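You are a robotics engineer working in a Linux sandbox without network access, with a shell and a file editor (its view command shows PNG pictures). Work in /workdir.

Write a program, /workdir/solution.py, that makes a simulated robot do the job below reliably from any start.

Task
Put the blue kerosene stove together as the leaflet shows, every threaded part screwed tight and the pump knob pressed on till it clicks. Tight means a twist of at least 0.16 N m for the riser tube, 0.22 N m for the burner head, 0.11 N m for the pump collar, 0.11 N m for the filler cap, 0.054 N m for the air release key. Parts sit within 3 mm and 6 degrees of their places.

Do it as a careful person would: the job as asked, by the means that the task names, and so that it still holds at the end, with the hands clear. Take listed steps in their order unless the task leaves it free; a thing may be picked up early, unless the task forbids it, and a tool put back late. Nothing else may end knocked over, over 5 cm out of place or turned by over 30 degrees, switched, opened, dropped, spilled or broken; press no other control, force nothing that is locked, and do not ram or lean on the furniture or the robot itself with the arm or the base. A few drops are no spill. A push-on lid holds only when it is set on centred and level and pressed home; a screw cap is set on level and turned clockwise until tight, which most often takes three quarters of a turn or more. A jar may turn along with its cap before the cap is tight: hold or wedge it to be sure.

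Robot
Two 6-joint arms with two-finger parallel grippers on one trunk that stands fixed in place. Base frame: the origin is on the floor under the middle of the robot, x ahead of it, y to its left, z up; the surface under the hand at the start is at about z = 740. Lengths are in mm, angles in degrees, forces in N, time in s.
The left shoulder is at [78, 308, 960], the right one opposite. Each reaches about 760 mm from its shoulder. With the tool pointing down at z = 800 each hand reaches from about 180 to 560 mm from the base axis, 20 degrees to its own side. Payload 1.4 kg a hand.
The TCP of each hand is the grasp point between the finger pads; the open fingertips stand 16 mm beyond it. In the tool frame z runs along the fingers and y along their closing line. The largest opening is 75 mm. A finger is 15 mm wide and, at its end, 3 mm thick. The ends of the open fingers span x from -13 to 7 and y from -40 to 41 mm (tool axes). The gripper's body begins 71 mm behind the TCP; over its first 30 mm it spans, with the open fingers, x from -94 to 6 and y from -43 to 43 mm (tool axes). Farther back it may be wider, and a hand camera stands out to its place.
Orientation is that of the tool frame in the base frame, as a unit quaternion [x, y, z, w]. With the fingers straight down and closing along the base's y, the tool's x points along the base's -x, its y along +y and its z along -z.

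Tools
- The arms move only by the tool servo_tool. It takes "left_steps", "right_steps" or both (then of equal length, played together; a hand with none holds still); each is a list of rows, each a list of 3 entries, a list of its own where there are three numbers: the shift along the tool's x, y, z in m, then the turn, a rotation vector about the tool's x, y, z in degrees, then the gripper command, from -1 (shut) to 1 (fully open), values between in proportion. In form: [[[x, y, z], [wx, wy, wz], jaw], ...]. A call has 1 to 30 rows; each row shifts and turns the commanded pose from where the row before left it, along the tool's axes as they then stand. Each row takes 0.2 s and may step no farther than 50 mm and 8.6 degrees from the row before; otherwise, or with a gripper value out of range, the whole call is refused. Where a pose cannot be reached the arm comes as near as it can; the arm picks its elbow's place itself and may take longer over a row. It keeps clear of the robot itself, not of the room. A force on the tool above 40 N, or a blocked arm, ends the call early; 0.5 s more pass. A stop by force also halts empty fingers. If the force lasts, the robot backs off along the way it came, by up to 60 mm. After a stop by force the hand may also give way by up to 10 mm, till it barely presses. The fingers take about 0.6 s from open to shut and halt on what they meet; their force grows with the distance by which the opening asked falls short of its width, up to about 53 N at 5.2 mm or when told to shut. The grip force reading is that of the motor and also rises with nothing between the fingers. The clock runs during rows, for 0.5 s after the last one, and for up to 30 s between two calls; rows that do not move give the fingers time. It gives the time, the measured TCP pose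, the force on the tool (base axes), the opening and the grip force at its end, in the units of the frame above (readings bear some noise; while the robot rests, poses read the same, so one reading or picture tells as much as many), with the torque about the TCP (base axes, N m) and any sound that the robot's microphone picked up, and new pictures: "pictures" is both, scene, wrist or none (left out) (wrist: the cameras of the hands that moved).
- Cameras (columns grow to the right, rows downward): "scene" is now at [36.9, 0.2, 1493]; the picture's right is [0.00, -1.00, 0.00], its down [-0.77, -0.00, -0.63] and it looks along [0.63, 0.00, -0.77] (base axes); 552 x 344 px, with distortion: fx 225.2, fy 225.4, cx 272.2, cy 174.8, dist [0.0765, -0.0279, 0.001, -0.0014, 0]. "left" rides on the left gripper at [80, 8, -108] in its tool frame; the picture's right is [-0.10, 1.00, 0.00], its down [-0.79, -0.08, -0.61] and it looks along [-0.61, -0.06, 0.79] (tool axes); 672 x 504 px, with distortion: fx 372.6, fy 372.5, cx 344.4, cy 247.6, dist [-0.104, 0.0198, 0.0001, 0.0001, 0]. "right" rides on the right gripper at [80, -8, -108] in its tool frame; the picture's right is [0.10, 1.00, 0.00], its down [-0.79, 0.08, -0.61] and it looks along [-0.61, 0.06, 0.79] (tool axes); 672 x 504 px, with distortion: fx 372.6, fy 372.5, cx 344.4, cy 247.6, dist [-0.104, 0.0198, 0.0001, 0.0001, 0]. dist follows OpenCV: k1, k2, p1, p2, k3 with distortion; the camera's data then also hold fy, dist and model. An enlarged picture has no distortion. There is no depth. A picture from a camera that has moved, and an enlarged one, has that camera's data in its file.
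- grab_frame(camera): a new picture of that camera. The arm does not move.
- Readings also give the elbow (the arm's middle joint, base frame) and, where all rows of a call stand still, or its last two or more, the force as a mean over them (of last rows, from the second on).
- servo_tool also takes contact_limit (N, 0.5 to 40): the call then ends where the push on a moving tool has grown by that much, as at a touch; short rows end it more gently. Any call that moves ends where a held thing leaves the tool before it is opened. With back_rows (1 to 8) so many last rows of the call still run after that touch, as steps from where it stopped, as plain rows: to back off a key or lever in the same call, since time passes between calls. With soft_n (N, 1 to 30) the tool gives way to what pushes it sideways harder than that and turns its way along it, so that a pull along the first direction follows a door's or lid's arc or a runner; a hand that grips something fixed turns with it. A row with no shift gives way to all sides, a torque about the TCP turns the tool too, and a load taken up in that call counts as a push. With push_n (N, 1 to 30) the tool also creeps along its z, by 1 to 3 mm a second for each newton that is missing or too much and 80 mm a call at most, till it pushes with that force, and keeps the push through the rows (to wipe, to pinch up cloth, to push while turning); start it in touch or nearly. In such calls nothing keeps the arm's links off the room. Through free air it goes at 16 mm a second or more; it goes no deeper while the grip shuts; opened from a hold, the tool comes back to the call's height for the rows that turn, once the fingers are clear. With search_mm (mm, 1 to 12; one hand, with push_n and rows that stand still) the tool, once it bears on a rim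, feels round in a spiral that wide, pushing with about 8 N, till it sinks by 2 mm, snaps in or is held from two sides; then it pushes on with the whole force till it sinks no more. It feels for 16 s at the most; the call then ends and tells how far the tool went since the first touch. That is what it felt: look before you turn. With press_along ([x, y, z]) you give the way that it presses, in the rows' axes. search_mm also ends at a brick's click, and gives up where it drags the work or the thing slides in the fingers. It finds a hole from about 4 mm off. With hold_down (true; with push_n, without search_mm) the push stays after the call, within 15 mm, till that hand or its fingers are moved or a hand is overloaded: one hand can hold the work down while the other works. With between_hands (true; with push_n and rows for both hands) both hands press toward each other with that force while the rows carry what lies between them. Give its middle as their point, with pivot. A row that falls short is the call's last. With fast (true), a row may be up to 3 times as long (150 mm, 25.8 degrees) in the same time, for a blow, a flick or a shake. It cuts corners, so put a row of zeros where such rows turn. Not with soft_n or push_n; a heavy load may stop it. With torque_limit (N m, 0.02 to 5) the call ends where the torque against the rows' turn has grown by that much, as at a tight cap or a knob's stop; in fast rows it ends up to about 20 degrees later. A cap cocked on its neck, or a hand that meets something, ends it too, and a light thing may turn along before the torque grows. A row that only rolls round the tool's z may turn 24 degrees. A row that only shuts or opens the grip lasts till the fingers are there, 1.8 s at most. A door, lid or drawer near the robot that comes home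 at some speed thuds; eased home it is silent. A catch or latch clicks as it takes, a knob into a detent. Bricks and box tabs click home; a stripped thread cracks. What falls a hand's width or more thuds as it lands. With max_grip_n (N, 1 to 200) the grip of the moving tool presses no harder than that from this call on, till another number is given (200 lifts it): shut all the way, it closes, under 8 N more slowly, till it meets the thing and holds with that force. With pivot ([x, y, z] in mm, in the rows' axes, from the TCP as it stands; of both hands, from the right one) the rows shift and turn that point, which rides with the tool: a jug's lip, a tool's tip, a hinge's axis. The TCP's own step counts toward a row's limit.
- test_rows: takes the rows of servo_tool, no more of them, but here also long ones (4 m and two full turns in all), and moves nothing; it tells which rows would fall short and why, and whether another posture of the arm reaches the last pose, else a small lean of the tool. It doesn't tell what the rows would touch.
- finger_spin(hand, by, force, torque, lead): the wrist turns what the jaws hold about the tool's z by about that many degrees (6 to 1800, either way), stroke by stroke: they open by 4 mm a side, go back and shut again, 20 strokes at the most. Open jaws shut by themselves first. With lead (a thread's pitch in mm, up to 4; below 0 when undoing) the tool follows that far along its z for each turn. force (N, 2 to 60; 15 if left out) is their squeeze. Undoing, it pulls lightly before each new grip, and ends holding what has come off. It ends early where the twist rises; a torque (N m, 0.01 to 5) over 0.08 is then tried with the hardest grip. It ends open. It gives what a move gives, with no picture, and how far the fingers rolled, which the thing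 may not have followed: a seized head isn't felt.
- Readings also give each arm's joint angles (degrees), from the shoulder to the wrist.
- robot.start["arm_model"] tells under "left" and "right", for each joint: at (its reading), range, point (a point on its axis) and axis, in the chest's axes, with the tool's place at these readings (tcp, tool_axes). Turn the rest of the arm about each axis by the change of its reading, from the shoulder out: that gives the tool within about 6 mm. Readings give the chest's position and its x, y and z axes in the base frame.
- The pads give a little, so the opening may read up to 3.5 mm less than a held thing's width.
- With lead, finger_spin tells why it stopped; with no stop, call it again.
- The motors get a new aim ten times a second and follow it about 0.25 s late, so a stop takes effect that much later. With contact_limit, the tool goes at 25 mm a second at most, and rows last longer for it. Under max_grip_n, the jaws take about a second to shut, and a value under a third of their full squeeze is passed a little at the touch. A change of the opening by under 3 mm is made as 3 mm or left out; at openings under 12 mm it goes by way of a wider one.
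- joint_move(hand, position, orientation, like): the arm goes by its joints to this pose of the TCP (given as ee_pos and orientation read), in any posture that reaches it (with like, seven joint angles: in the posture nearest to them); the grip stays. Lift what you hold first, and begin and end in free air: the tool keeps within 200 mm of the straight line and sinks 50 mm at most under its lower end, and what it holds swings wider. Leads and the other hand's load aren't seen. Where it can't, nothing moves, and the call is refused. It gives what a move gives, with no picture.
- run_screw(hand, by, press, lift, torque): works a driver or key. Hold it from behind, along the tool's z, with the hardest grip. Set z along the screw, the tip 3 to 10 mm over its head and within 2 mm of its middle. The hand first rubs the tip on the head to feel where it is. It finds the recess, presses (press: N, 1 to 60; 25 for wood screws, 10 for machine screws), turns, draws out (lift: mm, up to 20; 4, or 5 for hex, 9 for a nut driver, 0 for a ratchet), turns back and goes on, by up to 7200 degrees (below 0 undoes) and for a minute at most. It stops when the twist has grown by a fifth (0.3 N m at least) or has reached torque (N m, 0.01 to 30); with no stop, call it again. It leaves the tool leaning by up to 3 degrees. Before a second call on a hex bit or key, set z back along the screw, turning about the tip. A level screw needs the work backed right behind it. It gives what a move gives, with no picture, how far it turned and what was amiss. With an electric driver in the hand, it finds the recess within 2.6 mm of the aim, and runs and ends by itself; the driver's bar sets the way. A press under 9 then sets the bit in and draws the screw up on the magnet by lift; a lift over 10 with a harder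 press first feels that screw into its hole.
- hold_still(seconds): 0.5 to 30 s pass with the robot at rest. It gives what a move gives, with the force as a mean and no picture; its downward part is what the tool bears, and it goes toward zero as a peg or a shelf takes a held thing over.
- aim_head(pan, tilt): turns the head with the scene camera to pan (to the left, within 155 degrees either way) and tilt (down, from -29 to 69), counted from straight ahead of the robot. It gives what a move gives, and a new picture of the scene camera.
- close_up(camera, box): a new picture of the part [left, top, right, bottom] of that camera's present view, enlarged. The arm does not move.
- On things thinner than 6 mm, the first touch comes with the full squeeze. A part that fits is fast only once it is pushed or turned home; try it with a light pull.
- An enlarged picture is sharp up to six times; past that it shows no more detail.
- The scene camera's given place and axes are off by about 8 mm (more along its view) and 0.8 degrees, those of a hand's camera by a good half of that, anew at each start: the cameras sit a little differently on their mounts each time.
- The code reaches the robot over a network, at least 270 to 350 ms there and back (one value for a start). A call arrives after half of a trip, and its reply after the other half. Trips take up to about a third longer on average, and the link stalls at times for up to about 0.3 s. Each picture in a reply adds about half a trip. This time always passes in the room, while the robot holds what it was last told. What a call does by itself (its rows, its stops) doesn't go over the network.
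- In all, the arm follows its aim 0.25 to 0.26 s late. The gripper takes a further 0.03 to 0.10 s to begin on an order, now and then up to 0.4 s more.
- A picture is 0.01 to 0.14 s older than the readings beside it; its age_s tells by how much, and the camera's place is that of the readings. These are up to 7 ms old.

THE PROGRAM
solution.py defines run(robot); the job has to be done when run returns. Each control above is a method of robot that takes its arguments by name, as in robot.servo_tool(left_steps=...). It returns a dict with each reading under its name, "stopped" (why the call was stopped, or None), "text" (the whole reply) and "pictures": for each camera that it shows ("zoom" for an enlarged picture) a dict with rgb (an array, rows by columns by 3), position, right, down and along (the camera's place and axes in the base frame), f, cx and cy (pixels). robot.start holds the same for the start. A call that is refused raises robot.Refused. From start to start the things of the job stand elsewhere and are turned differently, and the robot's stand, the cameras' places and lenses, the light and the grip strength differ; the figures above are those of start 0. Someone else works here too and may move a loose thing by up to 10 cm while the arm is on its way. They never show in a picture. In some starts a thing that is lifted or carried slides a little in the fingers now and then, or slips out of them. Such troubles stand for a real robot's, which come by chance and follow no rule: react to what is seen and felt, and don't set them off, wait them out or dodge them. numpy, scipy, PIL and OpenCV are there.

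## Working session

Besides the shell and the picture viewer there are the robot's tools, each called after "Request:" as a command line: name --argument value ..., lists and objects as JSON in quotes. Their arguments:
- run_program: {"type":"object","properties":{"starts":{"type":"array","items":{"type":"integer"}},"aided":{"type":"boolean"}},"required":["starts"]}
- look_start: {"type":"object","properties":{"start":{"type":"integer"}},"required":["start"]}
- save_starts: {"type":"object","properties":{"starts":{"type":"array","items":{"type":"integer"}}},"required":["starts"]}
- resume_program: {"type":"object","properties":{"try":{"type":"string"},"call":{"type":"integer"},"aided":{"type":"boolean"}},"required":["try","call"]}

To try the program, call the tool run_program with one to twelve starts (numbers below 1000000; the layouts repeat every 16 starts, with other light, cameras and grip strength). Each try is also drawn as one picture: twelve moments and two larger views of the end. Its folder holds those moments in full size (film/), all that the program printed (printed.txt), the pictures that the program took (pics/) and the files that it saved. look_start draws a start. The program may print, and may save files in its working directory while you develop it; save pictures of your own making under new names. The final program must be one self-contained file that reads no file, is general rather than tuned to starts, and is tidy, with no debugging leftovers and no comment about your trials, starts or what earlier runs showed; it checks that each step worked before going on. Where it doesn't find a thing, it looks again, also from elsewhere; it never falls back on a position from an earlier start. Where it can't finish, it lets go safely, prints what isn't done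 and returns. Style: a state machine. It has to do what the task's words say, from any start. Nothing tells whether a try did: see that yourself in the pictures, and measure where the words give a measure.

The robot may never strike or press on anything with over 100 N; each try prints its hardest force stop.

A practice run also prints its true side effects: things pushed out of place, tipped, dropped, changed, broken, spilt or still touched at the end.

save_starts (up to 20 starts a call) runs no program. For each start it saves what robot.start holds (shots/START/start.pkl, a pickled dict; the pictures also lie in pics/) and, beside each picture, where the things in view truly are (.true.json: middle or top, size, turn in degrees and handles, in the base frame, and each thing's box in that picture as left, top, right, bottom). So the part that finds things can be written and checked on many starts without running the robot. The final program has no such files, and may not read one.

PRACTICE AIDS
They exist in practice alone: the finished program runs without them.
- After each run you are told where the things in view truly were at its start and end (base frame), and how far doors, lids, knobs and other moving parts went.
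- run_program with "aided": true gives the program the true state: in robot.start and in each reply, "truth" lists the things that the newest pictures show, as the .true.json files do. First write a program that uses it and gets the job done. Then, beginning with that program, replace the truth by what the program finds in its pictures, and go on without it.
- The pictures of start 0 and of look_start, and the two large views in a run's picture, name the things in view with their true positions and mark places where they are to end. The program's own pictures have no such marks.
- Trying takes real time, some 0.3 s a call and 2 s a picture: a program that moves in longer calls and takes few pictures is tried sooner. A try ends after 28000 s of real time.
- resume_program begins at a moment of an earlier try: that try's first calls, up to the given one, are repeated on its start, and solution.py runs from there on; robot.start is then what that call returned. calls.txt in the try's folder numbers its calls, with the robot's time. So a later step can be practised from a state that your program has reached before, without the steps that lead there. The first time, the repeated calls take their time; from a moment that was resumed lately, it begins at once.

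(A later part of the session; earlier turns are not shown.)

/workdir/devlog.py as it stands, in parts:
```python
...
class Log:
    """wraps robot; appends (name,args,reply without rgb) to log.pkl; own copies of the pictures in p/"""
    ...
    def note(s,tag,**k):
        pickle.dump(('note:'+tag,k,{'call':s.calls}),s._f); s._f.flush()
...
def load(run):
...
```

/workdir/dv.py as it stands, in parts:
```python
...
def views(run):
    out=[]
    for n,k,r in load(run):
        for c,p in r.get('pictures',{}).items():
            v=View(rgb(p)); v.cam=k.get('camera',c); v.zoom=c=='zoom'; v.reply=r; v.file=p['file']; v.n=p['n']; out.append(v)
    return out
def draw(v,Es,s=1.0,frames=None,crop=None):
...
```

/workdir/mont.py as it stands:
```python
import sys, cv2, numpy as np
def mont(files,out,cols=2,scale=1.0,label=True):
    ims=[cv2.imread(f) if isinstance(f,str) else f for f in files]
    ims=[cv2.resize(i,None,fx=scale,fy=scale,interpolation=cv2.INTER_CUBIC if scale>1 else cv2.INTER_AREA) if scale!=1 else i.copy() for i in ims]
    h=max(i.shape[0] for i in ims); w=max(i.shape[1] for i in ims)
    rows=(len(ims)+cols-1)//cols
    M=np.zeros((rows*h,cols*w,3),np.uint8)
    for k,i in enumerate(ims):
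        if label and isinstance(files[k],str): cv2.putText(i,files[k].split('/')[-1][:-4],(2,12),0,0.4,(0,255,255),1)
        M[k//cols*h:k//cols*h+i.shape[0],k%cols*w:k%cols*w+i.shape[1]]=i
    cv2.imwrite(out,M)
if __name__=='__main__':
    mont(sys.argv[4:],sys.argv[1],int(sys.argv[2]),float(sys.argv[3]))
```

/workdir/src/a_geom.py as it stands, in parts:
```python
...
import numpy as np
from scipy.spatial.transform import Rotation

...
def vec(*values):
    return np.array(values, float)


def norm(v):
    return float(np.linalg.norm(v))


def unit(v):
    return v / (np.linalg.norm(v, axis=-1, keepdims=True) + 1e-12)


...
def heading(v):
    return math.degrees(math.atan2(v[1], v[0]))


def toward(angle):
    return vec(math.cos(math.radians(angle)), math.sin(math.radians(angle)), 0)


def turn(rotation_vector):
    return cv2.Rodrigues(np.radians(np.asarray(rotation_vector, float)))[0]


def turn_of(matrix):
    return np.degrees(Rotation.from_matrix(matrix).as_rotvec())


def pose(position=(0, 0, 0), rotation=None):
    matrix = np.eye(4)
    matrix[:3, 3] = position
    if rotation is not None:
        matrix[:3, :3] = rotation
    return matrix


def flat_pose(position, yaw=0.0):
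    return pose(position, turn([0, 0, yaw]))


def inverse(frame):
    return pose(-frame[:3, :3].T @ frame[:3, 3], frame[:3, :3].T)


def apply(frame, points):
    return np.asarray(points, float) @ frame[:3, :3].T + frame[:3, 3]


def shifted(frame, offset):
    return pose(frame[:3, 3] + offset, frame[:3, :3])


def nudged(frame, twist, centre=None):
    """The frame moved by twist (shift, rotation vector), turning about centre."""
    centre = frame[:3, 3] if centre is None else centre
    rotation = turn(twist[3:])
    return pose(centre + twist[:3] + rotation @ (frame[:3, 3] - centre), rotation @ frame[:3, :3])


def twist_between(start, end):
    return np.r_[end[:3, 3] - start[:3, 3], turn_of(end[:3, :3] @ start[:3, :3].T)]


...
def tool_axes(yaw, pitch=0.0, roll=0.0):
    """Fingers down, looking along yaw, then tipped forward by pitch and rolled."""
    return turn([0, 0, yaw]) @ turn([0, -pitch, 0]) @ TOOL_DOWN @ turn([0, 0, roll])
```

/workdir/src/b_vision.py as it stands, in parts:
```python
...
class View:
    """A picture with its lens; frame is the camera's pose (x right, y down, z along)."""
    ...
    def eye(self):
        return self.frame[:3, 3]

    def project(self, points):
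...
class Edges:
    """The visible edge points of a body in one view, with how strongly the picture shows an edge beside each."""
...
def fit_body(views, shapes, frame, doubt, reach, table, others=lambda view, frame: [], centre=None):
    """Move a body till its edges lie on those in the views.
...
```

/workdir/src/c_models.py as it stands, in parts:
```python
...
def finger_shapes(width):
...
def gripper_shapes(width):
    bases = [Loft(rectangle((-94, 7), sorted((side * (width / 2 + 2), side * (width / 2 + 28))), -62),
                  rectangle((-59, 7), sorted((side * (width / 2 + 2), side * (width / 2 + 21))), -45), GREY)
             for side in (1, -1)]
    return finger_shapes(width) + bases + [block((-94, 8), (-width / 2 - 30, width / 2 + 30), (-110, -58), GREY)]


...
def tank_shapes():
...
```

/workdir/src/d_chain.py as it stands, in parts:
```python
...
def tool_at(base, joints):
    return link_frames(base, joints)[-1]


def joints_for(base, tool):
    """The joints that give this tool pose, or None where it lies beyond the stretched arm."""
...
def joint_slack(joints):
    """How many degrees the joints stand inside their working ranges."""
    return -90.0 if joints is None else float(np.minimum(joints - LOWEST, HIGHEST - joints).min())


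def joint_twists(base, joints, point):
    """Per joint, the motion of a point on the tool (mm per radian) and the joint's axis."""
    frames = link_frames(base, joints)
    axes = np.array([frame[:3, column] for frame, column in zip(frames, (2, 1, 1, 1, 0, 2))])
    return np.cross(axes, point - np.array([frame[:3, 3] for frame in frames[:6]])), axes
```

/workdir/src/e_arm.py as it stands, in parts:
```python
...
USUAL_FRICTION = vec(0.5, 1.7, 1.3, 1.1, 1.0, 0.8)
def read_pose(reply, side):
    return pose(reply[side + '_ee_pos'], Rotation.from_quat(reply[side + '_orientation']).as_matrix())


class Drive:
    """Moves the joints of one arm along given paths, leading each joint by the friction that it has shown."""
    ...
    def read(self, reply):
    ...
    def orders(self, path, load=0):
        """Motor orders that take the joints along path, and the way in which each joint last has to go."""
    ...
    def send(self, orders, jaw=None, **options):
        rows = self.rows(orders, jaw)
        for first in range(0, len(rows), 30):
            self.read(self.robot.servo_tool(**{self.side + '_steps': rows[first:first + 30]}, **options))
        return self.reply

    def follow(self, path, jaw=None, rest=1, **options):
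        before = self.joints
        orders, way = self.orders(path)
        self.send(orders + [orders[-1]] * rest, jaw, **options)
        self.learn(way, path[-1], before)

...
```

View /workdir/v/a.png

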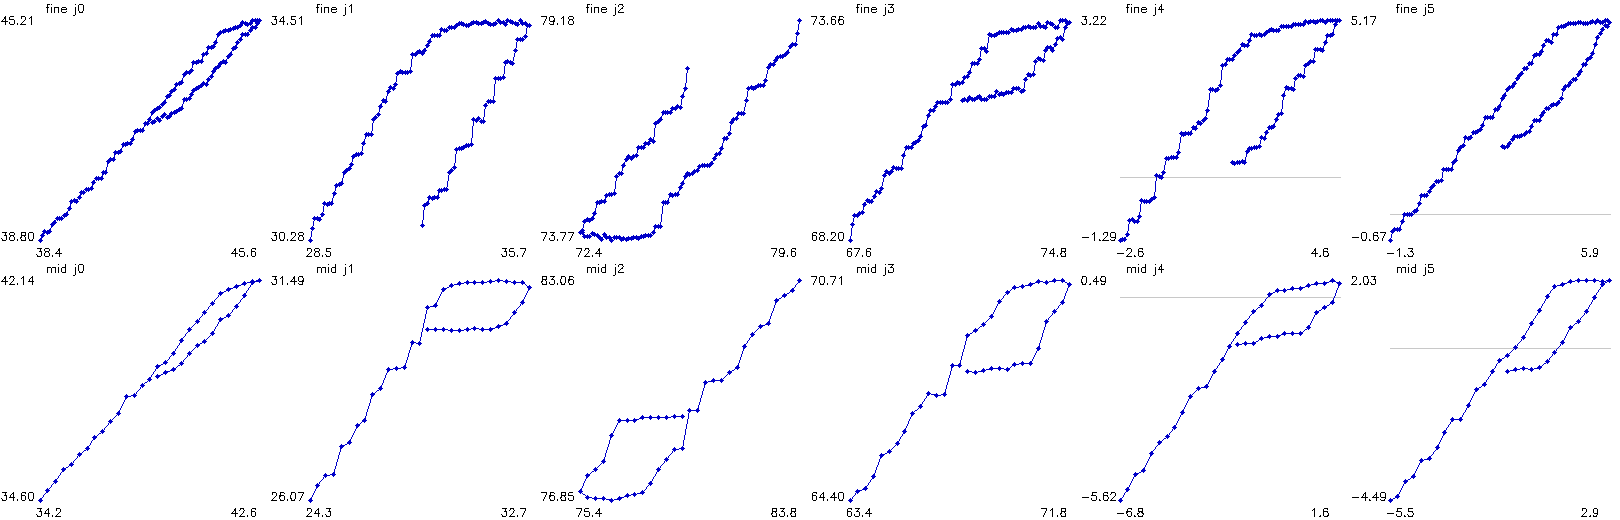

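```bash
cd /workdir && cat > solution.py <<'EOF'
import sys; sys.path.insert(0,'/workdir'); sys.path.insert(0,'/workdir/src')
from e_arm import *
from devlog import Log
import time
np.set_printoptions(precision=2,suppress=True,linewidth=170)
def run(robot):
    robot=Log(robot)
    A=Drive(robot,'right')
    q0=joints_for(A.base,pose([330,-60,880],tool_axes(40)))
    A.follow(np.linspace(A.joints,q0,14)[1:])
    rng=np.random.default_rng(0)
    F=USUAL_FRICTION
    for a0,a1,n in((1.2,1.2,10),(1.6,1.6,10),(2.0,2.0,10),(2.6,2.6,10),(2.6,1,10),(2.0,1,20),(3,1,20),(3.5,1,10),(2.5,1.5,6)):
      for i in range(8):
        g=q0+rng.uniform(-1,1,6)*.8
        amp=np.linspace(a0,a1,n); amp[0]*=.5; amp[-1]*=.5
        A.send([g+F*vec(1,1,-1,1,1,1)*(-1)**k*amp[k] for k in range(n)]+[g])
        robot.note(f'd{a0}_{a1}_{n}',order=A.order,q=A.joints,e=twist_between(A.aim,read_pose(A.reply,'right')),F=A.reply['right_wrist_force'])
EOF
cat > t1.py <<'EOF'
from dv import *
import sys
L=load(sys.argv[1]); N={}
for n,k,r in L:
    if n.startswith('note:'): N.setdefault(n[5:],[]).append(np.r_[k['order'],k['q'],k['e'],k['F']])
for t in N:
    a=np.array(N[t]); d=a[:,:6]-a[:,6:12]
    print(t.ljust(14),d.mean(0),d.std(0),a[:,12:15].std(0),a[:,18:].mean(0).round(1),a[:,18:].std(0).round(1))
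EOF
```

```text
(no output)
```

Request:
run_program --starts '[0]'

```text
start 0: the program ran to its end; ended at 288 s after 73 calls; force stops 0; side effects: none; picture: runs/011_start0/film.png
truly, at the start (base frame, mm): stove tank middle [518.0, 37.0, 801.0], turned -97.0 degrees; priming cup middle [452.0, -246.0, 746.0], turned -87.0 degrees; inner burner cap middle [618.0, -169.0, 749.0], turned -102.0 degrees; outer burner cap middle [583.0, -254.0, 754.0], turned -79.0 degrees; stove leg middle [402.0, 407.0, 827.0], turned -170.0 degrees; stove leg middle [411.0, 358.0, 827.0], turned -170.0 degrees; stove leg middle [419.0, 309.0, 827.0], turned -170.0 degrees; pot ring middle [617.0, 382.0, 750.0], turned -77.0 degrees; pump plunger middle [413.0, 257.0, 800.0], turned -80.0 degrees; riser tube middle [443.0, -183.0, 769.0], turned -75.0 degrees; burner head middle [435.0, -328.0, 763.0], turned -77.0 degrees; pump collar middle [522.0, -309.0, 747.0], turned -69.0 degrees; pump knob middle [679.0, -345.0, 751.0], turned -121.0 degrees; filler cap middle [401.0, 504.0, 752.0], turned -72.0 degrees; air release key middle [548.0, -362.0, 751.0], turned -83.0 degrees; stove leg rack middle [412.0, 333.0, 759.0], turned -80.0 degrees
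truly, at the end (base frame, mm): stove tank middle [518.0, 37.0, 801.0], turned -97.0 degrees; priming cup middle [452.0, -246.0, 746.0], turned -87.0 degrees; inner burner cap middle [618.0, -169.0, 749.0], turned -102.0 degrees; stove leg middle [402.0, 407.0, 827.0], turned -170.0 degrees; stove leg middle [411.0, 358.0, 827.0], turned -170.0 degrees; stove leg middle [419.0, 309.0, 827.0], turned -170.0 degrees; pot ring middle [617.0, 382.0, 750.0], turned -77.0 degrees; pump plunger middle [413.0, 257.0, 800.0], turned -80.0 degrees; riser tube middle [443.0, -183.0, 769.0], turned -75.0 degrees; burner head middle [435.0, -328.0, 763.0], turned -77.0 degrees; pump knob middle [679.0, -345.0, 751.0], turned -121.0 degrees; filler cap middle [401.0, 504.0, 752.0], turned -72.0 degrees; stove leg rack middle [412.0, 333.0, 759.0], turned -80.0 degrees
```

```bash
cd /workdir && python3 t1.py 11
```

```text
d1.2_1.2_10    [-0.06 -0.29 -0.49  0.06  0.12  0.  ] [0.11 0.39 0.36 0.47 0.26 0.31] [2.64 1.96 2.79] [ 0.5  0.2 -0.7] [1.7 1.4 1.1]
d1.6_1.6_10    [ 0.05 -0.06 -0.35  0.21  0.08  0.09] [0.11 0.35 0.16 0.29 0.35 0.29] [1.18 1.18 1.79] [-0.1 -0.3 -0.1] [1.1 1.  0.3]
d2.0_2.0_10    [-0.05 -0.23 -0.48  0.15  0.18 -0.12] [0.12 0.24 0.38 0.18 0.25 0.24] [0.75 1.3  0.79] [ 0.5  0.2 -0.3] [1.3 1.3 0.7]
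d2.6_2.6_10    [ 0.05 -0.84 -0.36  0.28  0.08  0.  ] [0.04 0.28 0.32 0.1  0.05 0.05] [0.78 0.71 0.84] [ 2.8  2.7 -0.5] [1.2 1.1 0.5]
d2.6_1_10      [ 0.16 -0.41 -0.53  0.28  0.13  0.17] [0.06 0.1  0.22 0.17 0.14 0.13] [0.69 0.5  0.75] [ 1.4  1.4 -0.4] [1.5 1.4 0.7]
d2.0_1_20      [ 0.19  0.03 -0.94  0.4   0.16 -0.01] [0.12 0.17 0.25 0.26 0.31 0.22] [1.44 0.67 1.16] [-0.  -0.  -0.6] [1.4 1.3 0.8]
d3_1_20        [ 0.11 -0.03 -0.86  0.38  0.04  0.12] [0.08 0.16 0.23 0.12 0.06 0.08] [0.36 0.83 0.86] [ 1.   1.  -0.3] [1.4 1.2 0.6]
d3.5_1_10      [ 0.06  0.48 -1.16  0.38  0.   -0.04] [0.11 0.08 0.16 0.07 0.08 0.07] [0.39 0.71 0.36] [ 0.2  0.2 -0.5] [1.3 1.  0.7]
d2.5_1.5_6     [ 0.05  0.09 -0.95  0.42  0.14  0.04] [0.1  0.1  0.18 0.15 0.16 0.13] [0.67 0.81 0.51] [ 1.3  1.1 -0.4] [1.6 1.3 0.4]
```

```bash
cd /workdir
cat > src/f_belief.py <<'EOF'
from e_arm import *


# ---------------------------------------------------------------------------
# What is known of the arms' and cameras' errors and of the tank's place
# ---------------------------------------------------------------------------

TABLE = 740.0
UNMODELLED = np.diag(vec(0.45, 0.45, 0.45, 0.14, 0.14, 0.14) ** 2)


class Belief:
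    """Least-squares estimate of all unknowns from the sightings so far."""

    def __init__(self):
        self.values, self.priors, self.spreads = np.zeros(0), np.zeros(0), np.zeros(0)
        self.covariance = np.zeros((0, 0))
        self.sightings = []

    def add(self, priors, spreads):
        """New unknowns; returns their indices."""
        index = np.arange(len(priors)) + len(self.values)
        self.values, self.priors = np.r_[self.values, priors], np.r_[self.priors, priors]
        self.spreads = np.r_[self.spreads, spreads]
        self.covariance = block_diag(self.covariance, np.diag(np.square(spreads)))
        return index

    def slopes(self, predict, index):
        here = predict(self.values)
        steps = np.eye(len(self.values))[index] * 1e-3
        return np.array([twist_between(here, predict(self.values + step)) for step in steps]).T / 1e-3

    def doubt(self, predict, index):
        slopes = self.slopes(predict, index)
        return slopes @ self.covariance[np.ix_(index, index)] @ slopes.T + UNMODELLED

    def observe(self, predict, index, seen, information):
        """Take in that the pose predict(values) was seen at seen."""
        weight = np.linalg.inv(np.linalg.inv(information + 1e-6 * np.eye(6)) + UNMODELLED)
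        self.sightings.append([predict, index, seen, weight, self.slopes(predict, index)])
        for _ in range(3):
            normal = np.diag(self.spreads ** -2.0)
            pull = normal @ (self.priors - self.values)
            for predict, index, seen, weight, slopes in self.sightings:
                miss = twist_between(predict(self.values), seen)
                trust = slopes.T @ weight / (1 + miss @ weight @ miss / 40)
                normal[np.ix_(index, index)] += trust @ slopes
                pull[index] += trust @ miss
            self.covariance = np.linalg.inv(normal)
            self.values = self.values + self.covariance @ pull
            for sighting in self.sightings[-8:]:
                sighting[4] = self.slopes(*sighting[:2])
EOF
sed -i 's/^from scipy.spatial.transform import Rotation/from scipy.linalg import block_diag\nfrom scipy.spatial.transform import Rotation/' src/a_geom.py
cat fit_finger.py | head -60; python3 - <<'EOF'
import sys; sys.path.insert(0,'/workdir/src')
from f_belief import *
import pickle
np.set_printoptions(precision=3,suppress=True,linewidth=170)
for h in('left','right'):
  for s in range(5):
    st=pickle.load(open(f'/workdir/shots/{s}/start.pkl','rb'))
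    M=inverse(read_pose(st,h))@View(st['pictures'][h]).told
    print(h,M[:3,3],turn_of(M[:3,:3]),st['pictures'][h]['f'])
EOF
```

```text
from dv import *
import pickle
P0=dict(z0=15.5,f0=5,b0=-5,o0=2.8,i0=0, z1=-3,f1=6.5,b1=-20,o1=7,i1=0.7, z2=-45,f2=6.5,b2=-55,o2=21,i2=2.5)
def build(p,w):
    S=[]
    for sg in(1,-1):
        R=[rectangle((p[f'b{i}'],p[f'f{i}']),sorted((sg*(w/2+p[f'i{i}']),sg*(w/2+p[f'o{i}']))),p[f'z{i}']) for i in range(3)]
        S+=[Loft(R[1],R[0],GREY),Loft(R[2],R[1],GREY)]
    return S
def tcp(r,h): return pose(r[h+'_ee_pos'],Rotation.from_quat(r[h+'_orientation']).as_matrix())
G=[]
for s in range(16):
    d=pickle.load(open(f'shots/{s}/start.pkl','rb'))
    for h in('left','right'):
        v=View(d['pictures'][h]); v.T=tcp(d,h); v.w=d[h+'_grip_width']; v.h=h
        if s<3: print(h,inverse(v.T)@v.told)
        G.append([v])
last=None;g=[]
for n,k,r in load(6):
    if 'right_grip_width' in r: last=r
    if k.get('camera')=='right':
        v=View(rgb(list(r['pictures'].values())[0])); v.T=tcp(last,'right'); v.w=last['right_grip_width'];v.h='right'; g.append(v)
G[1]+=g
def alledges(S,v,steps):
    eye=apply(inverse(v.T),v.eye)
    return np.concatenate([s.edges(eye,st)[0] for s,st in zip(S,steps)])
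p=dict(P0); free=[k for k in p if k not in('z0','z2','i0')]; n=len(free); X=np.zeros((len(G),6)); C=vec(80,0,-108)
def setv():
    for gi,vs in enumerate(G):
        for v in vs: v.frame=v.T@inverse(nudged(np.eye(4),X[gi],C))@inverse(v.T)@v.told
for span,blur,shape in[(30,14,0),(30,10,0),(20,8,1),(20,6,1),(12,4,1),(8,3,1),(8,2,1),(8,2,1),(8,1.5,1),(8,1.5,1)]:
    setv()
    A=np.diag(np.r_[np.full(n,0.3 if shape else 1e6),np.tile(1/vec(3,3,3,.3,.3,.3)**2*20,len(G))]); y=np.r_[np.zeros(n),-X.ravel()]*np.diag(A); ss=sw=0
    for gi,vs in enumerate(G):
        for v in vs:
            k=v.focal[0]/372; S=build(p,v.w); E=Edges(v,S,v.T,[],0,span*k,4)
            eye=apply(inverse(v.T),v.eye); steps=[max(4*norm(s.middle-eye)/v.focal[0],.3) for s in S]
            t,w=E.targets(np.zeros(len(E.pixels)),blur*k); w=w*E.outline*(E.local[:,2]>-40)/k
            N=len(alledges(S,v,steps)); Jm=np.zeros((len(t),len(A)))
            for i,f in enumerate(free):
                L=alledges(build({**p,f:p[f]+1e-5},v.w),v,steps)
                if len(L)==N: Jm[:,i]=((v.project(apply(v.T,L[E.index]))-E.pixels)*E.normals).sum(1)/1e-5
            for i,e in enumerate(np.eye(6)): Jm[:,n+6*gi+i]=E.shift(v.T@nudged(np.eye(4),e*.01,C))/.01
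            A+=Jm.T@(Jm*w[:,None]);y+=Jm.T@(w*t);ss+=(w*t*t).sum();sw+=w.sum()
    x=np.linalg.solve(A,y)
    for i,f in enumerate(free): p[f]+=x[i]
    X+=x[n:].reshape(-1,6); print(math.sqrt(ss/sw),sw)
print(', '.join(f'{k}={p[k]:.2f}' for k in p)); print(X[:8]);print(X.mean(0),X.std(0)); setv()
mont([draw(v,[Edges(v,build(p,v.w),v.T,[],0,6)],1.4) for v in (G[0][0],G[5][0],G[1][6],G[1][12])],'v/a.png',2,1)
left [  80.486    7.227 -108.696] [-28.426 -31.419  91.831] 372.6
left [  80.393    8.381 -108.976] [-28.38  -31.309  91.853] 372.6
left [  80.312    7.205 -108.833] [-28.376 -31.487  91.705] 372.6
left [  80.282    7.947 -108.646] [-28.497 -31.52   91.822] 372.6
left [  79.818    7.054 -108.932] [-28.376 -31.275  91.755] 372.6
right [  80.133   -9.347 -106.728] [-30.584 -27.692  81.087] 372.6
right [  81.344   -7.433 -106.656] [-30.506 -27.747  81.128] 372.6
right [  80.015   -9.197 -106.453] [-30.55  -27.868  80.94 ] 372.6
right [  80.747   -7.481 -106.863] [-30.552 -27.776  81.013] 372.6
right [  78.833   -9.382 -106.582] [-30.531 -27.569  81.073] 372.6
```

```bash
cd /workdir && cat > src/g_hand.py <<'EOF'
from f_belief import *

ARM_ERRORS = {'offsets': ([0] * 6, [1, 1, 1, 2.5, 2.5, 2.5]),
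              'backlash': ([0.19, 0.02, 0.02, 0.1, 0.15, 0.08], [0.05] * 6),
              'droop': ([0] * 6, [0.01, 0.5, 0.5, 0.5, 0.5, 0.5]),
              'tool': ([0] * 6, [3, 3, 3, 1.5, 1.5, 1.5]),
              'base': ([0] * 6, [4, 4, 3, 0.4, 0.4, 0.7])}


class Hand(Drive):
    """An arm with its gripper and camera; poses are where the tool truly is, as far as the belief tells."""

    def __init__(self, robot, side, belief):
        super().__init__(robot, side)
        self.belief = belief
        self.unknowns = belief.add(*(np.ravel(column) for column in zip(*ARM_ERRORS.values())))
        self.mount = inverse(read_pose(robot.start, side)) @ View(robot.start['pictures'][side]).told

    def model(self, joints, play):
        """The true tool pose at this posture as a function of the unknowns."""
        middle = apply(tool_at(self.base, joints), vec(-44, 0, -100))
        levers = joint_twists(self.base, joints, middle)[0][:, 2] / 300

        def tool(values):
            offsets, backlash, droop, slant, footing = values[self.unknowns].reshape(5, 6)
            frame = tool_at(self.base, joints + offsets - backlash * play + droop * levers)
            return nudged(frame @ nudged(np.eye(4), slant), footing, self.base)
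        return tool

    @property
    def tool(self):
        return self.model(self.joints, self.play)(self.belief.values)

    def joints_for(self, tool, play=0):
        wanted = tool
        for _ in range(3):
            joints = joints_for(self.base, wanted)
            if joints is None:
                return None
            wanted = tool @ inverse(self.model(joints, play)(self.belief.values)) @ wanted
        return joints_for(self.base, wanted)

    def line(self, goal, step=30.0, turning=6.0, start=None):
        start = self.tool if start is None else start
        twist = twist_between(start, goal)
        count = int(max(norm(twist[:3]) / step, norm(twist[3:]) / turning)) + 1
        return [self.joints_for(nudged(start, twist * part)) for part in np.arange(1, count + 1) / count]

    def go(self, goal, jaw=None, step=30.0):
        self.follow(self.line(goal, step), jaw)

    def look(self, at=None, magnify=1.0):
        if at is None:
            view = View(self.robot.grab_frame(camera=self.side)['pictures'][self.side])
        else:
            self.lens.frame = self.tool @ self.mount
            view = zoomed(self.robot, self.side, self.lens, at, magnify)
        tool, mount = self.model(self.joints, self.play), self.mount
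        view.place, view.unknowns = lambda values: tool(values) @ mount, self.unknowns
        view.frame = view.place(self.belief.values)
        view.others = [(gripper_shapes(self.width), self.tool)]
        return view


def zoomed(robot, camera, lens, at, magnify):
    half = vec(lens.width, lens.height) / magnify / 2
    middle = np.clip(lens.project(at), half, vec(lens.width, lens.height) - half)
    box = [int(round(edge)) for edge in np.r_[middle - half, middle + half]]
    return View(robot.close_up(camera=camera, box=box)['pictures']['zoom'])


class Tank:
    SHAPES = tank_shapes()
    MIDDLE = pose((70, 0, 40))

    def __init__(self, belief, place):
        self.belief = belief
        self.unknowns = belief.add(place, [15, 15, 4])

    def loosen(self, shift, turning, place=None):
        place = self.belief.values[self.unknowns] if place is None else place
        self.unknowns = self.belief.add(place, [shift, shift, turning])

    @property
    def frame(self):
        x, y, yaw = self.belief.values[self.unknowns]
        return flat_pose((x, y, TABLE), yaw)

    def sight(self, views):
        view, unknowns, frozen = views[0], self.unknowns, views[0].frame

        def predict(values):
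            x, y, yaw = values[unknowns]
            return frozen @ inverse(view.place(values)) @ flat_pose((x, y, TABLE), yaw) @ self.MIDDLE
        index = np.r_[view.unknowns, unknowns]
        guess, doubt = predict(self.belief.values), self.belief.doubt(predict, index)
        reach = 2.5 * math.sqrt(np.trace(doubt[:3, :3]))
        fit = fit_body(views, self.SHAPES, guess @ inverse(self.MIDDLE), 4 * doubt, reach, TABLE,
                       lambda view, frame: view.others, guess[:3, 3])
        fit.miss, fit.reach = twist_between(guess, fit.frame @ self.MIDDLE), reach
        if fit.support > 0.6:
            self.belief.observe(predict, index, fit.frame @ self.MIDDLE, fit.information)
        return fit
EOF
cat > t1.py <<'EOF'
from dv import *
from g_hand import *
import pickle,time
# mount fit check on start pictures
for s in range(8):
    d=pickle.load(open(f'shots/{s}/start.pkl','rb'))
    for h in('left','right'):
        v=View(d['pictures'][h]); T=read_pose(d,h); t=time.time()
        f=fit_body([v],finger_shapes(d[h+'_grip_width']),T,[4,4,4,.01,.01,.01],10,-1e4)
        E=Edges(v,finger_shapes(d[h+'_grip_width']),f.frame,[],-1e4,5)
        print(s,h,twist_between(np.eye(4),inverse(T)@f.frame)[:3],round(f.support,2),f.count,np.sqrt(np.diag(np.linalg.inv(f.information[:3,:3]))),round(time.time()-t,2))
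        if s<2: globals().setdefault('I',[]).append(draw(v,[E],1.2))
mont(I,'v/a.png',2)
EOF
python3 t1.py
```

```text
0 left [ 0.97 -1.54  6.25] 0.43 256 [0.12 0.06 0.2 ] 0.09
0 right [-0.15 -2.33  2.71] 0.44 257 [0.13 0.07 0.15] 0.1
1 left [ 4.39 -1.34  0.55] 0.55 266 [0.1  0.05 0.15] 0.1
1 right [1.8  3.23 0.76] 0.56 262 [0.11 0.06 0.15] 0.09
2 left [-3.78 -0.81 -2.97] 0.55 259 [0.11 0.06 0.15] 0.09
2 right [ 5.66 -2.96 -9.88] 0.42 279 [0.11 0.06 0.09] 0.1
3 left [-1.47  0.46  1.99] 0.58 257 [0.1  0.06 0.15] 0.1
3 right [-4.39  0.47  1.69] 0.52 257 [0.12 0.06 0.2 ] 0.09
4 left [-1.88 -4.86  2.63] 0.51 254 [0.11 0.06 0.18] 0.09
4 right [0.21 0.23 1.72] 0.46 263 [0.13 0.07 0.15] 0.1
5 left [ 1.83 -1.76 -1.14] 0.53 264 [0.1  0.05 0.15] 0.11
5 right [ 3.3   0.28 -2.95] 0.45 265 [0.11 0.06 0.2 ] 0.11
6 left [ 3.27 -2.3   3.91] 0.52 260 [0.1  0.06 0.16] 0.09
6 right [-5.24  2.95 11.18] 0.36 247 [0.18 0.09 0.27] 0.1
7 left [ 1.47 -1.94 -2.66] 0.55 264 [0.1  0.05 0.14] 0.1
7 right [-0.98 -0.06  7.31] 0.37 256 [0.17 0.09 0.19] 0.09
```

View /workdir/v/a.png

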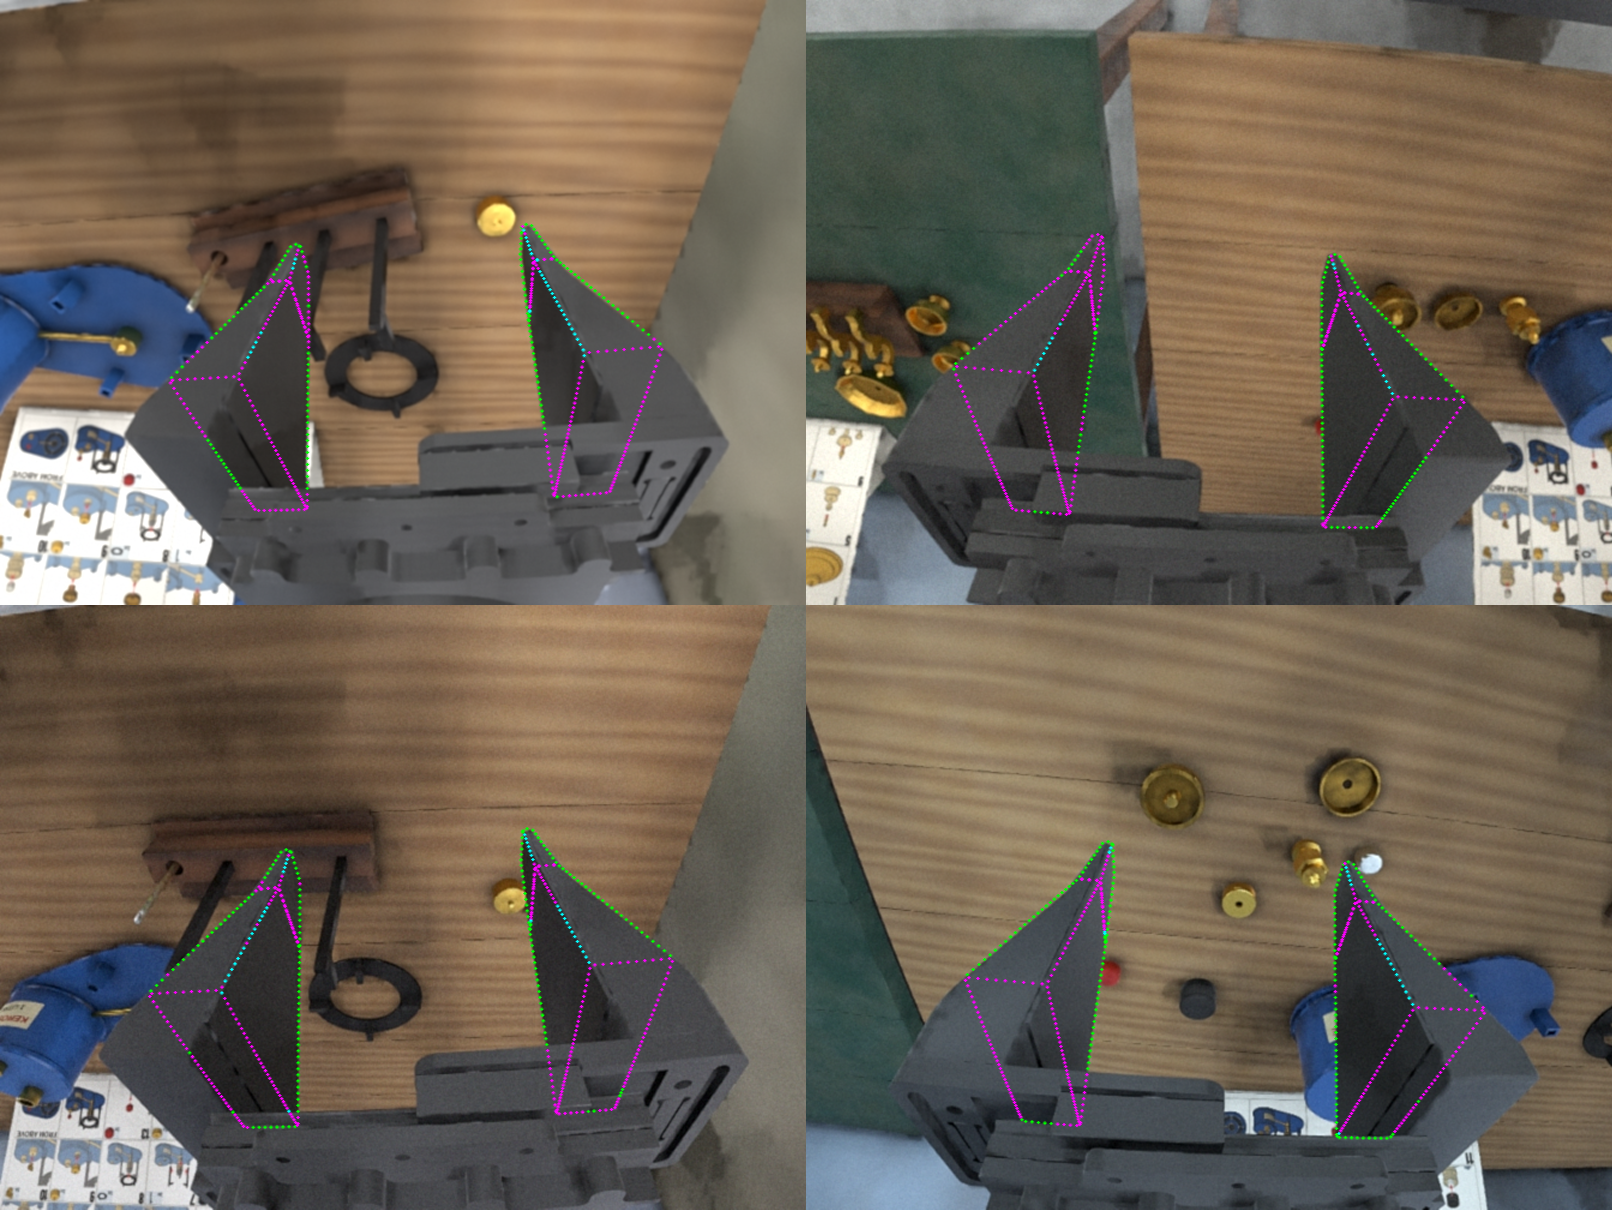

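```bash
cd /workdir && python3 - <<'EOF'
import re
s=open('src/g_hand.py').read()
s=s.replace("""        self.mount = inverse(read_pose(robot.start, side)) @ View(robot.start['pictures'][side]).told
""","""        self.lens = View(robot.start['pictures'][side])
        self.mount = inverse(read_pose(robot.start, side)) @ self.lens.told
""")
s=s.replace("""    def look(self,""","""    def seeing(self, point, distance, pitch, roll, lean=0.0):
        \"\"\"A tool pose from which point shows clear of the fingers.\"\"\"
        axes = tool_axes(heading(point - self.base), pitch) @ turn([lean, 0, 0]) @ turn([0, 0, roll])
        return pose(point - axes @ (self.mount[:3, 3] + distance * CLEAR_SIGHT), axes)

    def find_mount(self):
        views, widths = [], []
        for jaw in (75, 24):
            self.send([self.order] * 3, jaw)
            view = self.look()
            view.frame = self.mount
            views.append(view)
            widths.append(self.width)
        doubt, frame = np.diag(vec(5, 5, 5, 0.01, 0.01, 0.01) ** 2), np.eye(4)
        for view, width, reach in zip(views, widths, (12, 3)):
            fit = fit_body([view], finger_shapes(width), frame, doubt, reach, -1e4,
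                           lambda view, frame: [(gripper_shapes(width)[4:], frame)])
            print(self.side, fit.frame[:3, 3], fit.support)
            frame, doubt = fit.frame, np.linalg.inv(np.linalg.inv(doubt) + fit.information)
        self.mount = inverse(frame) @ self.mount

    def look(self,""")
s=s.replace("""

class Hand(Drive):""","""CLEAR_SIGHT = unit(vec(-0.3, -0.02, 1))


class Hand(Drive):""")
open('src/g_hand.py','w').write(s)
EOF
cat > exp.py <<'EOF'
import sys; sys.path.insert(0,'/workdir'); sys.path.insert(0,'/workdir/src')
import time, pickle
from g_hand import *
from devlog import Log
np.set_printoptions(precision=2,suppress=True,linewidth=170)
def truth(r,name):
    for t in r['truth']:
        if t['name']==name: return t
def tank_truth(r):
    t=truth(r,'stove tank'); return np.r_[(vec(*t['centre'])-68.3*toward(t['yaw']))[:2],t['yaw']]
def tr(r,name):
    t=truth(r,name); return t and (t['centre'],t['yaw'],t['tilt'],t['foot_top_z'])
def st(H):
    r=H.reply;h=H.side
    return f"t{r['time_s']} p{H.tool[:3,3].round(1)} F{r.get(h+'_mean force',r[h+'_wrist_force'])} T{r[h+'_wrist_torque']} w{r[h+'_grip_width']} g{r[h+'_grip_force']} {r['stopped'] or ''}"
def jgo(H,T,jaw=None):
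    q=H.joints_for(T); n=int(abs(q-H.joints).max()/6)+1
    H.follow(np.linspace(H.joints,q,n+1)[1:],jaw)
EOF
cat > solution.py <<'EOF'
import sys; sys.path.insert(0,'/workdir')
from exp import *
def run(robot):
    robot=Log(robot); t0=time.time()
    B=Belief(); L=Hand(robot,'left',B); R=Hand(robot,'right',B)
    tank=Tank(B,tank_truth(robot.start)+[6,-5,2])
    for H in (L,R):
        home=pose([300,H.sign*400,1000],tool_axes(H.sign*20))
        jgo(H,home); H.find_mount()
        P=apply(tank.frame,[70,0,40])
        for d,p,r,l in((380,20,0,0),(330,0,0,0),(330,35,0,0),(320,25,70,0),(330,10,100,15),(320,25,-70,0),(330,10,-100,-15),(400,40,0,20),(400,10,0,-20)):
            T=H.seeing(P,d,p,r,l)
            if joint_slack(H.joints_for(T))<0 or T[2,3]<940: print('skip',d,p,r,T[:3,3]); continue
            jgo(H,T,75); v=H.look(); f=tank.sight([v])
            print(H.side,d,p,r,round(f.reach,1),f.miss,round(f.support,2))
        jgo(H,home)
        print(B.values[H.unknowns].reshape(5,6))
    print(B.values[tank.unknowns],tank_truth(robot.start),time.time()-t0)
    for H,names in((R,['riser tube','priming cup','burner head','pump collar','air release key','outer burner cap','inner burner cap','pump knob']),(L,['filler cap','pot ring','pump plunger','stove leg','stove leg rack'])):
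        for n in names:
            P=vec(*truth(robot.start,n)['centre']); big=n in('pot ring','stove leg','stove leg rack')
            k=0
            for d,p,r,l in((230,0,0,0),(240,15,70,0),(240,15,-70,0),(250,40,0,0),(300,45,50,0),(300,45,-50,0),(300,30,0,0),(300,0,0,0),(300,10,80,0),(300,10,-80,0)):
                T=H.seeing(P,d,p,r,l)
                if joint_slack(H.joints_for(T))<0 or T[2,3]<(840 if H is R else 940) or k>=3: continue
                k+=1
                if H is R:
                    up=H.joints_for(shifted(H.tool,[0,0,30]))
                    if up is not None: H.follow([up])
                jgo(H,T); v=H.look(P,1.6 if big else 3 if 'plunger' in n else 4)
                robot.note('part',name=n,frame=v.frame,P=P,tool=H.tool,width=H.width)
        jgo(H,pose([300,H.sign*400,1000],tool_axes(H.sign*20)))
    print(time.time()-t0)
    H=R; N=apply(tank.frame,NECK); ax=tool_axes(heading(N-H.base),25)
    G=pose(N+[0,0,-11]-ax[:,2]*14,ax)
    jgo(H,shifted(G,[-20,0,90]),45); f=tank.sight([H.look()]); print(f.miss,f.support)
    H.go(shifted(G,[0,0,20])); H.go(G,step=5); H.go(G); print(st(H),G[:3,3]); H.look()
    H.send([H.order]*4,0); print(st(H))
    F=vec(-3,0,0); goal=G[:3,3].copy(); D=unit(vec(265,-80,goal[2])-goal)
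    for i in range(14):
        e=goal-H.tool[:3,3]; F[:2]+=0.1*e[:2]
        step=min(max(20-norm(e),0),16); path=[]
        for k in range(3):
            goal=goal+D*step/3; q=H.joints_for(pose(goal,tool_axes(heading(goal-H.base)*0+heading(N-H.base),25))); path.append(q)
        sh,ax_=joint_twists(H.base,q,goal); o,w=H.orders(path,sh@F/STIFFNESS)
        H.send(o); print(i,F,goal-H.tool[:3,3],st(H),tr(H.reply,'stove tank'))
    H.look(); H.send([H.joints+H.sag]*3); H.send([H.order]*3,50); H.go(shifted(H.tool,[0,0,60]))
    print(time.time()-t0)
EOF
```

```text
(no output)
```

Request:
run_program --starts '[0]' --aided true

```text
start 0: the program ran to its end; ended at 284 s after 140 calls; force stops 0; side effects: none; picture: runs/012_start0/film.png
truly, at the start (base frame, mm): stove tank middle [518.0, 37.0, 801.0], turned -97.0 degrees; priming cup middle [452.0, -246.0, 746.0], turned -87.0 degrees; inner burner cap middle [618.0, -169.0, 749.0], turned -102.0 degrees; outer burner cap middle [583.0, -254.0, 754.0], turned -79.0 degrees; stove leg middle [402.0, 407.0, 827.0], turned -170.0 degrees; stove leg middle [411.0, 358.0, 827.0], turned -170.0 degrees; stove leg middle [419.0, 309.0, 827.0], turned -170.0 degrees; pot ring middle [617.0, 382.0, 750.0], turned -77.0 degrees; pump plunger middle [413.0, 257.0, 800.0], turned -80.0 degrees; riser tube middle [443.0, -183.0, 769.0], turned -75.0 degrees; burner head middle [435.0, -328.0, 763.0], turned -77.0 degrees; pump collar middle [522.0, -309.0, 747.0], turned -69.0 degrees; pump knob middle [679.0, -345.0, 751.0], turned -121.0 degrees; filler cap middle [401.0, 504.0, 752.0], turned -72.0 degrees; air release key middle [548.0, -362.0, 751.0], turned -83.0 degrees; stove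 leg rack middle [412.0, 333.0, 759.0], turned -80.0 degrees
truly, at the end (base frame, mm): stove tank middle [549.0, 36.0, 801.0], turned -89.0 degrees; priming cup middle [452.0, -246.0, 746.0], turned -87.0 degrees; outer burner cap middle [583.0, -254.0, 754.0], turned -79.0 degrees; stove leg middle [402.0, 407.0, 827.0], turned -170.0 degrees; stove leg middle [411.0, 358.0, 827.0], turned -170.0 degrees; stove leg middle [419.0, 309.0, 827.0], turned -170.0 degrees; pot ring middle [617.0, 382.0, 750.0], turned -77.0 degrees; pump plunger middle [413.0, 257.0, 800.0], turned -80.0 degrees; riser tube middle [443.0, -183.0, 769.0], turned -75.0 degrees; burner head middle [435.0, -328.0, 763.0], turned -77.0 degrees; pump collar middle [522.0, -309.0, 747.0], turned -69.0 degrees; filler cap middle [401.0, 504.0, 752.0], turned -72.0 degrees; air release key middle [548.0, -362.0, 751.0], turned -83.0 degrees; stove leg rack middle [412.0, 333.0, 759.0], turned -80.0 degrees; leaflet middle [781.0, 63.0, 873.0], turned -96.0 degrees
0.54  0.  ] [-17.87  -2.76  -3.4 ] t256.6 p[481.5 -52.8 863.1] F[11.8, 3.0, 5.4] T[0.17, 0.34, 0.28] w21.7 g52.4  ([518.0, 37.0, 801.0], -97.0, 0, [740.0, 862.0])
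2 [-6.65 -0.81  0.  ] [-18.34  -3.    -3.17] t258.2 p[480.4 -52.7 862.9] F[13.5, 1.9, 4.5] T[0.33, 0.34, 0.33] w21.7 g52.5  ([518.0, 37.0, 801.0], -97.0, 0, [740.0, 862.0])
3 [-8.49 -1.11  0.  ] [-18.45  -3.12  -3.09] t259.7 p[479.4 -52.7 862.8] F[14.7, 2.6, 5.2] T[0.25, 0.26, 0.23] w21.7 g53.7  ([518.0, 37.0, 801.0], -97.0, 0, [740.0, 863.0])
4 [-10.33  -1.43   0.  ] [-18.38  -2.91  -2.89] t261.2 p[478.3 -53.1 862.6] F[16.3, 2.7, 4.9] T[-0.1, 0.0, 0.03] w21.7 g53.2  ([518.0, 37.0, 801.0], -97.0, 0, [740.0, 863.0])
5 [-12.17  -1.72   0.  ] [-18.41  -3.03  -2.58] t262.7 p[477.1 -53.1 862.3] F[17.2, 3.4, 4.2] T[-0.11, -0.08, 0.09] w21.7 g53.1  ([518.0, 37.0, 802.0], -97.0, 1, [739.0, 864.0])
6 [-14.01  -2.02   0.  ] [-16.78  -2.59  -2.09] t264.2 p[474.3 -53.7 861.8] F[18.9, 3.3, 3.7] T[-0.2, -0.25, -0.01] w21.7 g53.5  ([517.0, 37.0, 803.0], -97.0, 2, [739.0, 866.0])
7 [-15.69  -2.28   0.  ] [-15.6   -1.84  -1.14] t265.7 p[470.3 -54.8 860.8] F[19.6, 2.9, 4.1] T[-0.28, -0.37, 0.08] w21.7 g53.2  ([515.0, 37.0, 804.0], -97.0, 3, [738.0, 870.0])
8 [-17.25  -2.46   0.  ] [-23.25  -5.66  -5.33] t267.7 p[473.7 -51.5 865. ] F[5.5, 0.5, -4.1] T[0.26, 0.38, 0.06] w21.7 g52.6 stopped in row 3 (right hand): the arm was blocked; the commanded pose is now the measured one ([513.0, 36.0, 803.0], -98.0, 2, [738.0, 869.0])
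9 [-19.57  -3.03   0.  ] [-21.95  -4.84  -4.07] t269.4 p[472.4 -52.3 863.8] F[5.42, 0.7, -3.82] T[0.02, 0.07, 0.06] w21.7 g53.0  ([514.0, 36.0, 802.0], -98.0, 1, [739.0, 865.0])
10 [-21.77  -3.51   0.  ] [-21.5   -4.57  -3.86] t270.9 p[472.  -52.6 863.6] F[6.19, 0.16, -3.12] T[0.09, -0.13, 0.09] w21.7 g52.8  ([514.0, 36.0, 802.0], -98.0, 1, [739.0, 865.0])
11 [-23.92  -3.97   0.  ] [-20.11  -3.87  -3.75] t272.4 p[470.6 -53.3 863.4] F[6.77, 0.41, -2.21] T[0.08, -0.23, 0.05] w21.7 g52.4  ([513.0, 36.0, 802.0], -98.0, 1, [739.0, 866.0])
12 [-25.93  -4.36   0.  ] [-22.97  -6.2   -4.81] t274.4 p[473.4 -50.9 864.5] F[6.57, 0.67, -0.05] T[0.26, 0.42, 0.12] w21.7 g52.9 stopped in row 3 (right hand): the arm was blocked; the commanded pose is now the measured one ([514.0, 36.0, 802.0], -98.0, 1, [739.0, 865.0])
13 [-28.23  -4.98   0.  ] [-24.38  -6.05  -4.44] t275.9 p[474.9 -51.1 864.1] F[-0.84, -2.4, -1.78] T[0.25, 0.0, 0.11] w21.7 g52.3  ([515.0, 36.0, 801.0], -98.0, 0, [740.0, 862.0])
681.3703184127808
```

```bash
cd /workdir; head -45 runs/012_start0/printed.txt; tail -8 runs/012_start0/calls.txt
```

```text
left [ 0.85 -1.43  7.17] 0.0
left [ 0.82 -1.43  6.98] 0.0
left 380 20 0 107.1 [-13.93  12.53  -6.77   1.86   1.36  -4.42] 0.8
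skip 330 0 0 [511.95  35.62 980.35]
skip 330 35 0 [414.85  91.8  935.43]
left 320 25 70 21.4 [-0.2  -2.77  0.35 -0.78 -0.02  0.08] 0.81
skip 330 10 100 [531.39 104.07 966.73]
left 320 25 -70 7.9 [ 2.41  0.12  0.44  0.25 -0.41 -0.41] 0.85
skip 330 10 -100 [468.92 -12.88 967.74]
left 400 40 0 10.1 [ 0.16  1.59 -0.28 -0.09 -0.36  0.41] 0.78
skip 400 10 0 [ 412.19  -10.7  1020.98]
[[ 0.07 -0.41  0.49 -1.89 -0.29 -1.31]
 [ 0.18  0.04  0.    0.06  0.13  0.02]
 [ 0.    0.04 -0.2  -0.04  0.1   0.  ]
 [ 0.13  0.18  0.38  0.4  -0.08 -0.51]
 [ 0.02 -0.22  1.42  0.18 -0.27  0.03]]
right [-0.39 -2.47  3.61] 0.0
right [-0.5  -2.48  3.37] 0.0
right 380 20 0 97.5 [ -7.17 -21.12 -11.08  -3.87   1.4    1.92] 0.78
skip 330 0 0 [503.26  35.99 985.92]
right 330 35 0 9.0 [-0.49  2.07 -2.39  0.06  0.22  0.2 ] 0.81
right 320 25 70 19.8 [ 2.92  0.31  1.12  0.15 -0.42  0.11] 0.84
skip 330 10 100 [469.45  74.95 975.59]
right 320 25 -70 4.8 [-1.07  2.97  1.25  0.27  0.19 -0.16] 0.82
skip 330 10 -100 [527.   -48.22 969.91]
right 400 40 0 7.0 [ 0.5   1.15  2.81 -0.18 -0.49  0.23] 0.77
skip 400 10 0 [ 504.89  -77.37 1031.54]
[[-0.28 -0.75  0.45 -3.22  2.27  1.1 ]
 [ 0.16 -0.    0.04  0.03  0.16  0.04]
 [ 0.   -0.03  0.18  0.33 -0.05  0.  ]
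 [ 0.38 -0.2   0.88 -0.01  0.    0.44]
 [-1.01  0.56  2.26 -0.5  -0.05 -0.14]]
[535.84 109.26 -96.77] [526.32 104.79 -97.  ] 185.27406859397888
555.1788158416748
[-0.26 -0.53 -0.41  0.09  0.18 -0.05] 0.816728260125058
t251.1 p[480.5 -55.3 864.2] F[1.1, -0.2, 9.1] T[0.01, 0.16, 0.1] w44.8 g0.0  [481.38 -53.32 859.69]
t253.6 p[484.4 -51.1 864. ] F[1.03, 0.65, 7.84] T[-0.08, 0.13, 0.07] w21.7 g52.7 
0 [-3.3  -0.23  0.  ] [-15.62  -3.1   -3.99] t255.2 p[482.8 -52.  863.7] F[11.3, 2.4, 5.2] T[0.1, 0.33, 0.22] w21.7 g53.0  ([518.0, 37.0, 801.0], -97.0, 0, [740.0, 862.0])
1 [-4.87 -0.54  0.  ] [-17.87  -2.76  -3.4 ] t256.6 p[481.5 -52.8 863.1] F[11.8, 3.0, 5.4] T[0.17, 0.34, 0.28] w21.7 g52.4  ([518.0, 37.0, 801.0], -97.0, 0, [740.0, 862.0])
2 [-6.65 -0.81  0.  ] [-18.34  -3.    -3.17] t258.2 p[480.4 -52.7 862.9] F[13.5, 1.9, 4.5] T[0.33, 0.34, 0.33] w21.7 g52.5  ([518.0, 37.0, 801.0], -97.0, 0, [740.0, 862.0])
3 [-8.49 -1.11  0.  ] [-18.45  -3.12  -3.09] t259.7 p[479.4 -52.7 862.8] F[14.7, 2.6, 5.2] T[0.25, 0.26, 0.23] w21.7 g53.7  ([518.0, 37.0, 801.0], -97.0, 0, [740.0, 863.0])
4 [-10.33  -1.43   0.  ] [-18.38  -2.91  -2.89] t261.2 p[478.3 -53.1 862.6] F[16.3, 2.7, 4.9] T[-0.1, 0.0, 0.03] w21.7 g53.2  ([518.0, 37.0, 801.0], -97.0, 0, [740.0, 863.0])
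5 [-12.17  -1.72   0.  ] [-18.41  -3.03  -2.58] t262.7 p[477.1 -53.1 862.3] F[17.2, 3.4, 4.2] T[-0.11, -0.08, 0.09] w21.7 g53.1  ([518.0, 37.0, 802.0], -97.0, 1, [739.0, 864.0])
6 [-14.01  -2.02   0.  ] [-16.78  -2.59  -2.09] t264.2 p[474.3 -53.7 861.8] F[18.9, 3.3, 3.7] T[-0.2, -0.25, -0.01] w21.7 g53.5  ([517.0, 37.0, 803.0], -97.0, 2, [739.0, 866.0])
7 [-15.69  -2.28   0.  ] [-15.6   -1.84  -1.14] t265.7 p[470.3 -54.8 860.8] F[19.6, 2.9, 4.1] T[-0.28, -0.37, 0.08] w21.7 g53.2  ([515.0, 37.0, 804.0], -97.0, 3, [738.0, 870.0])
133 270.9 s servo_tool
134 272.4 s servo_tool
135 274.4 s servo_tool
136 275.9 s servo_tool
137 276.3 s grab_frame
138 279.6 s servo_tool
139 281.3 s servo_tool
140 283.4 s servo_tool
```

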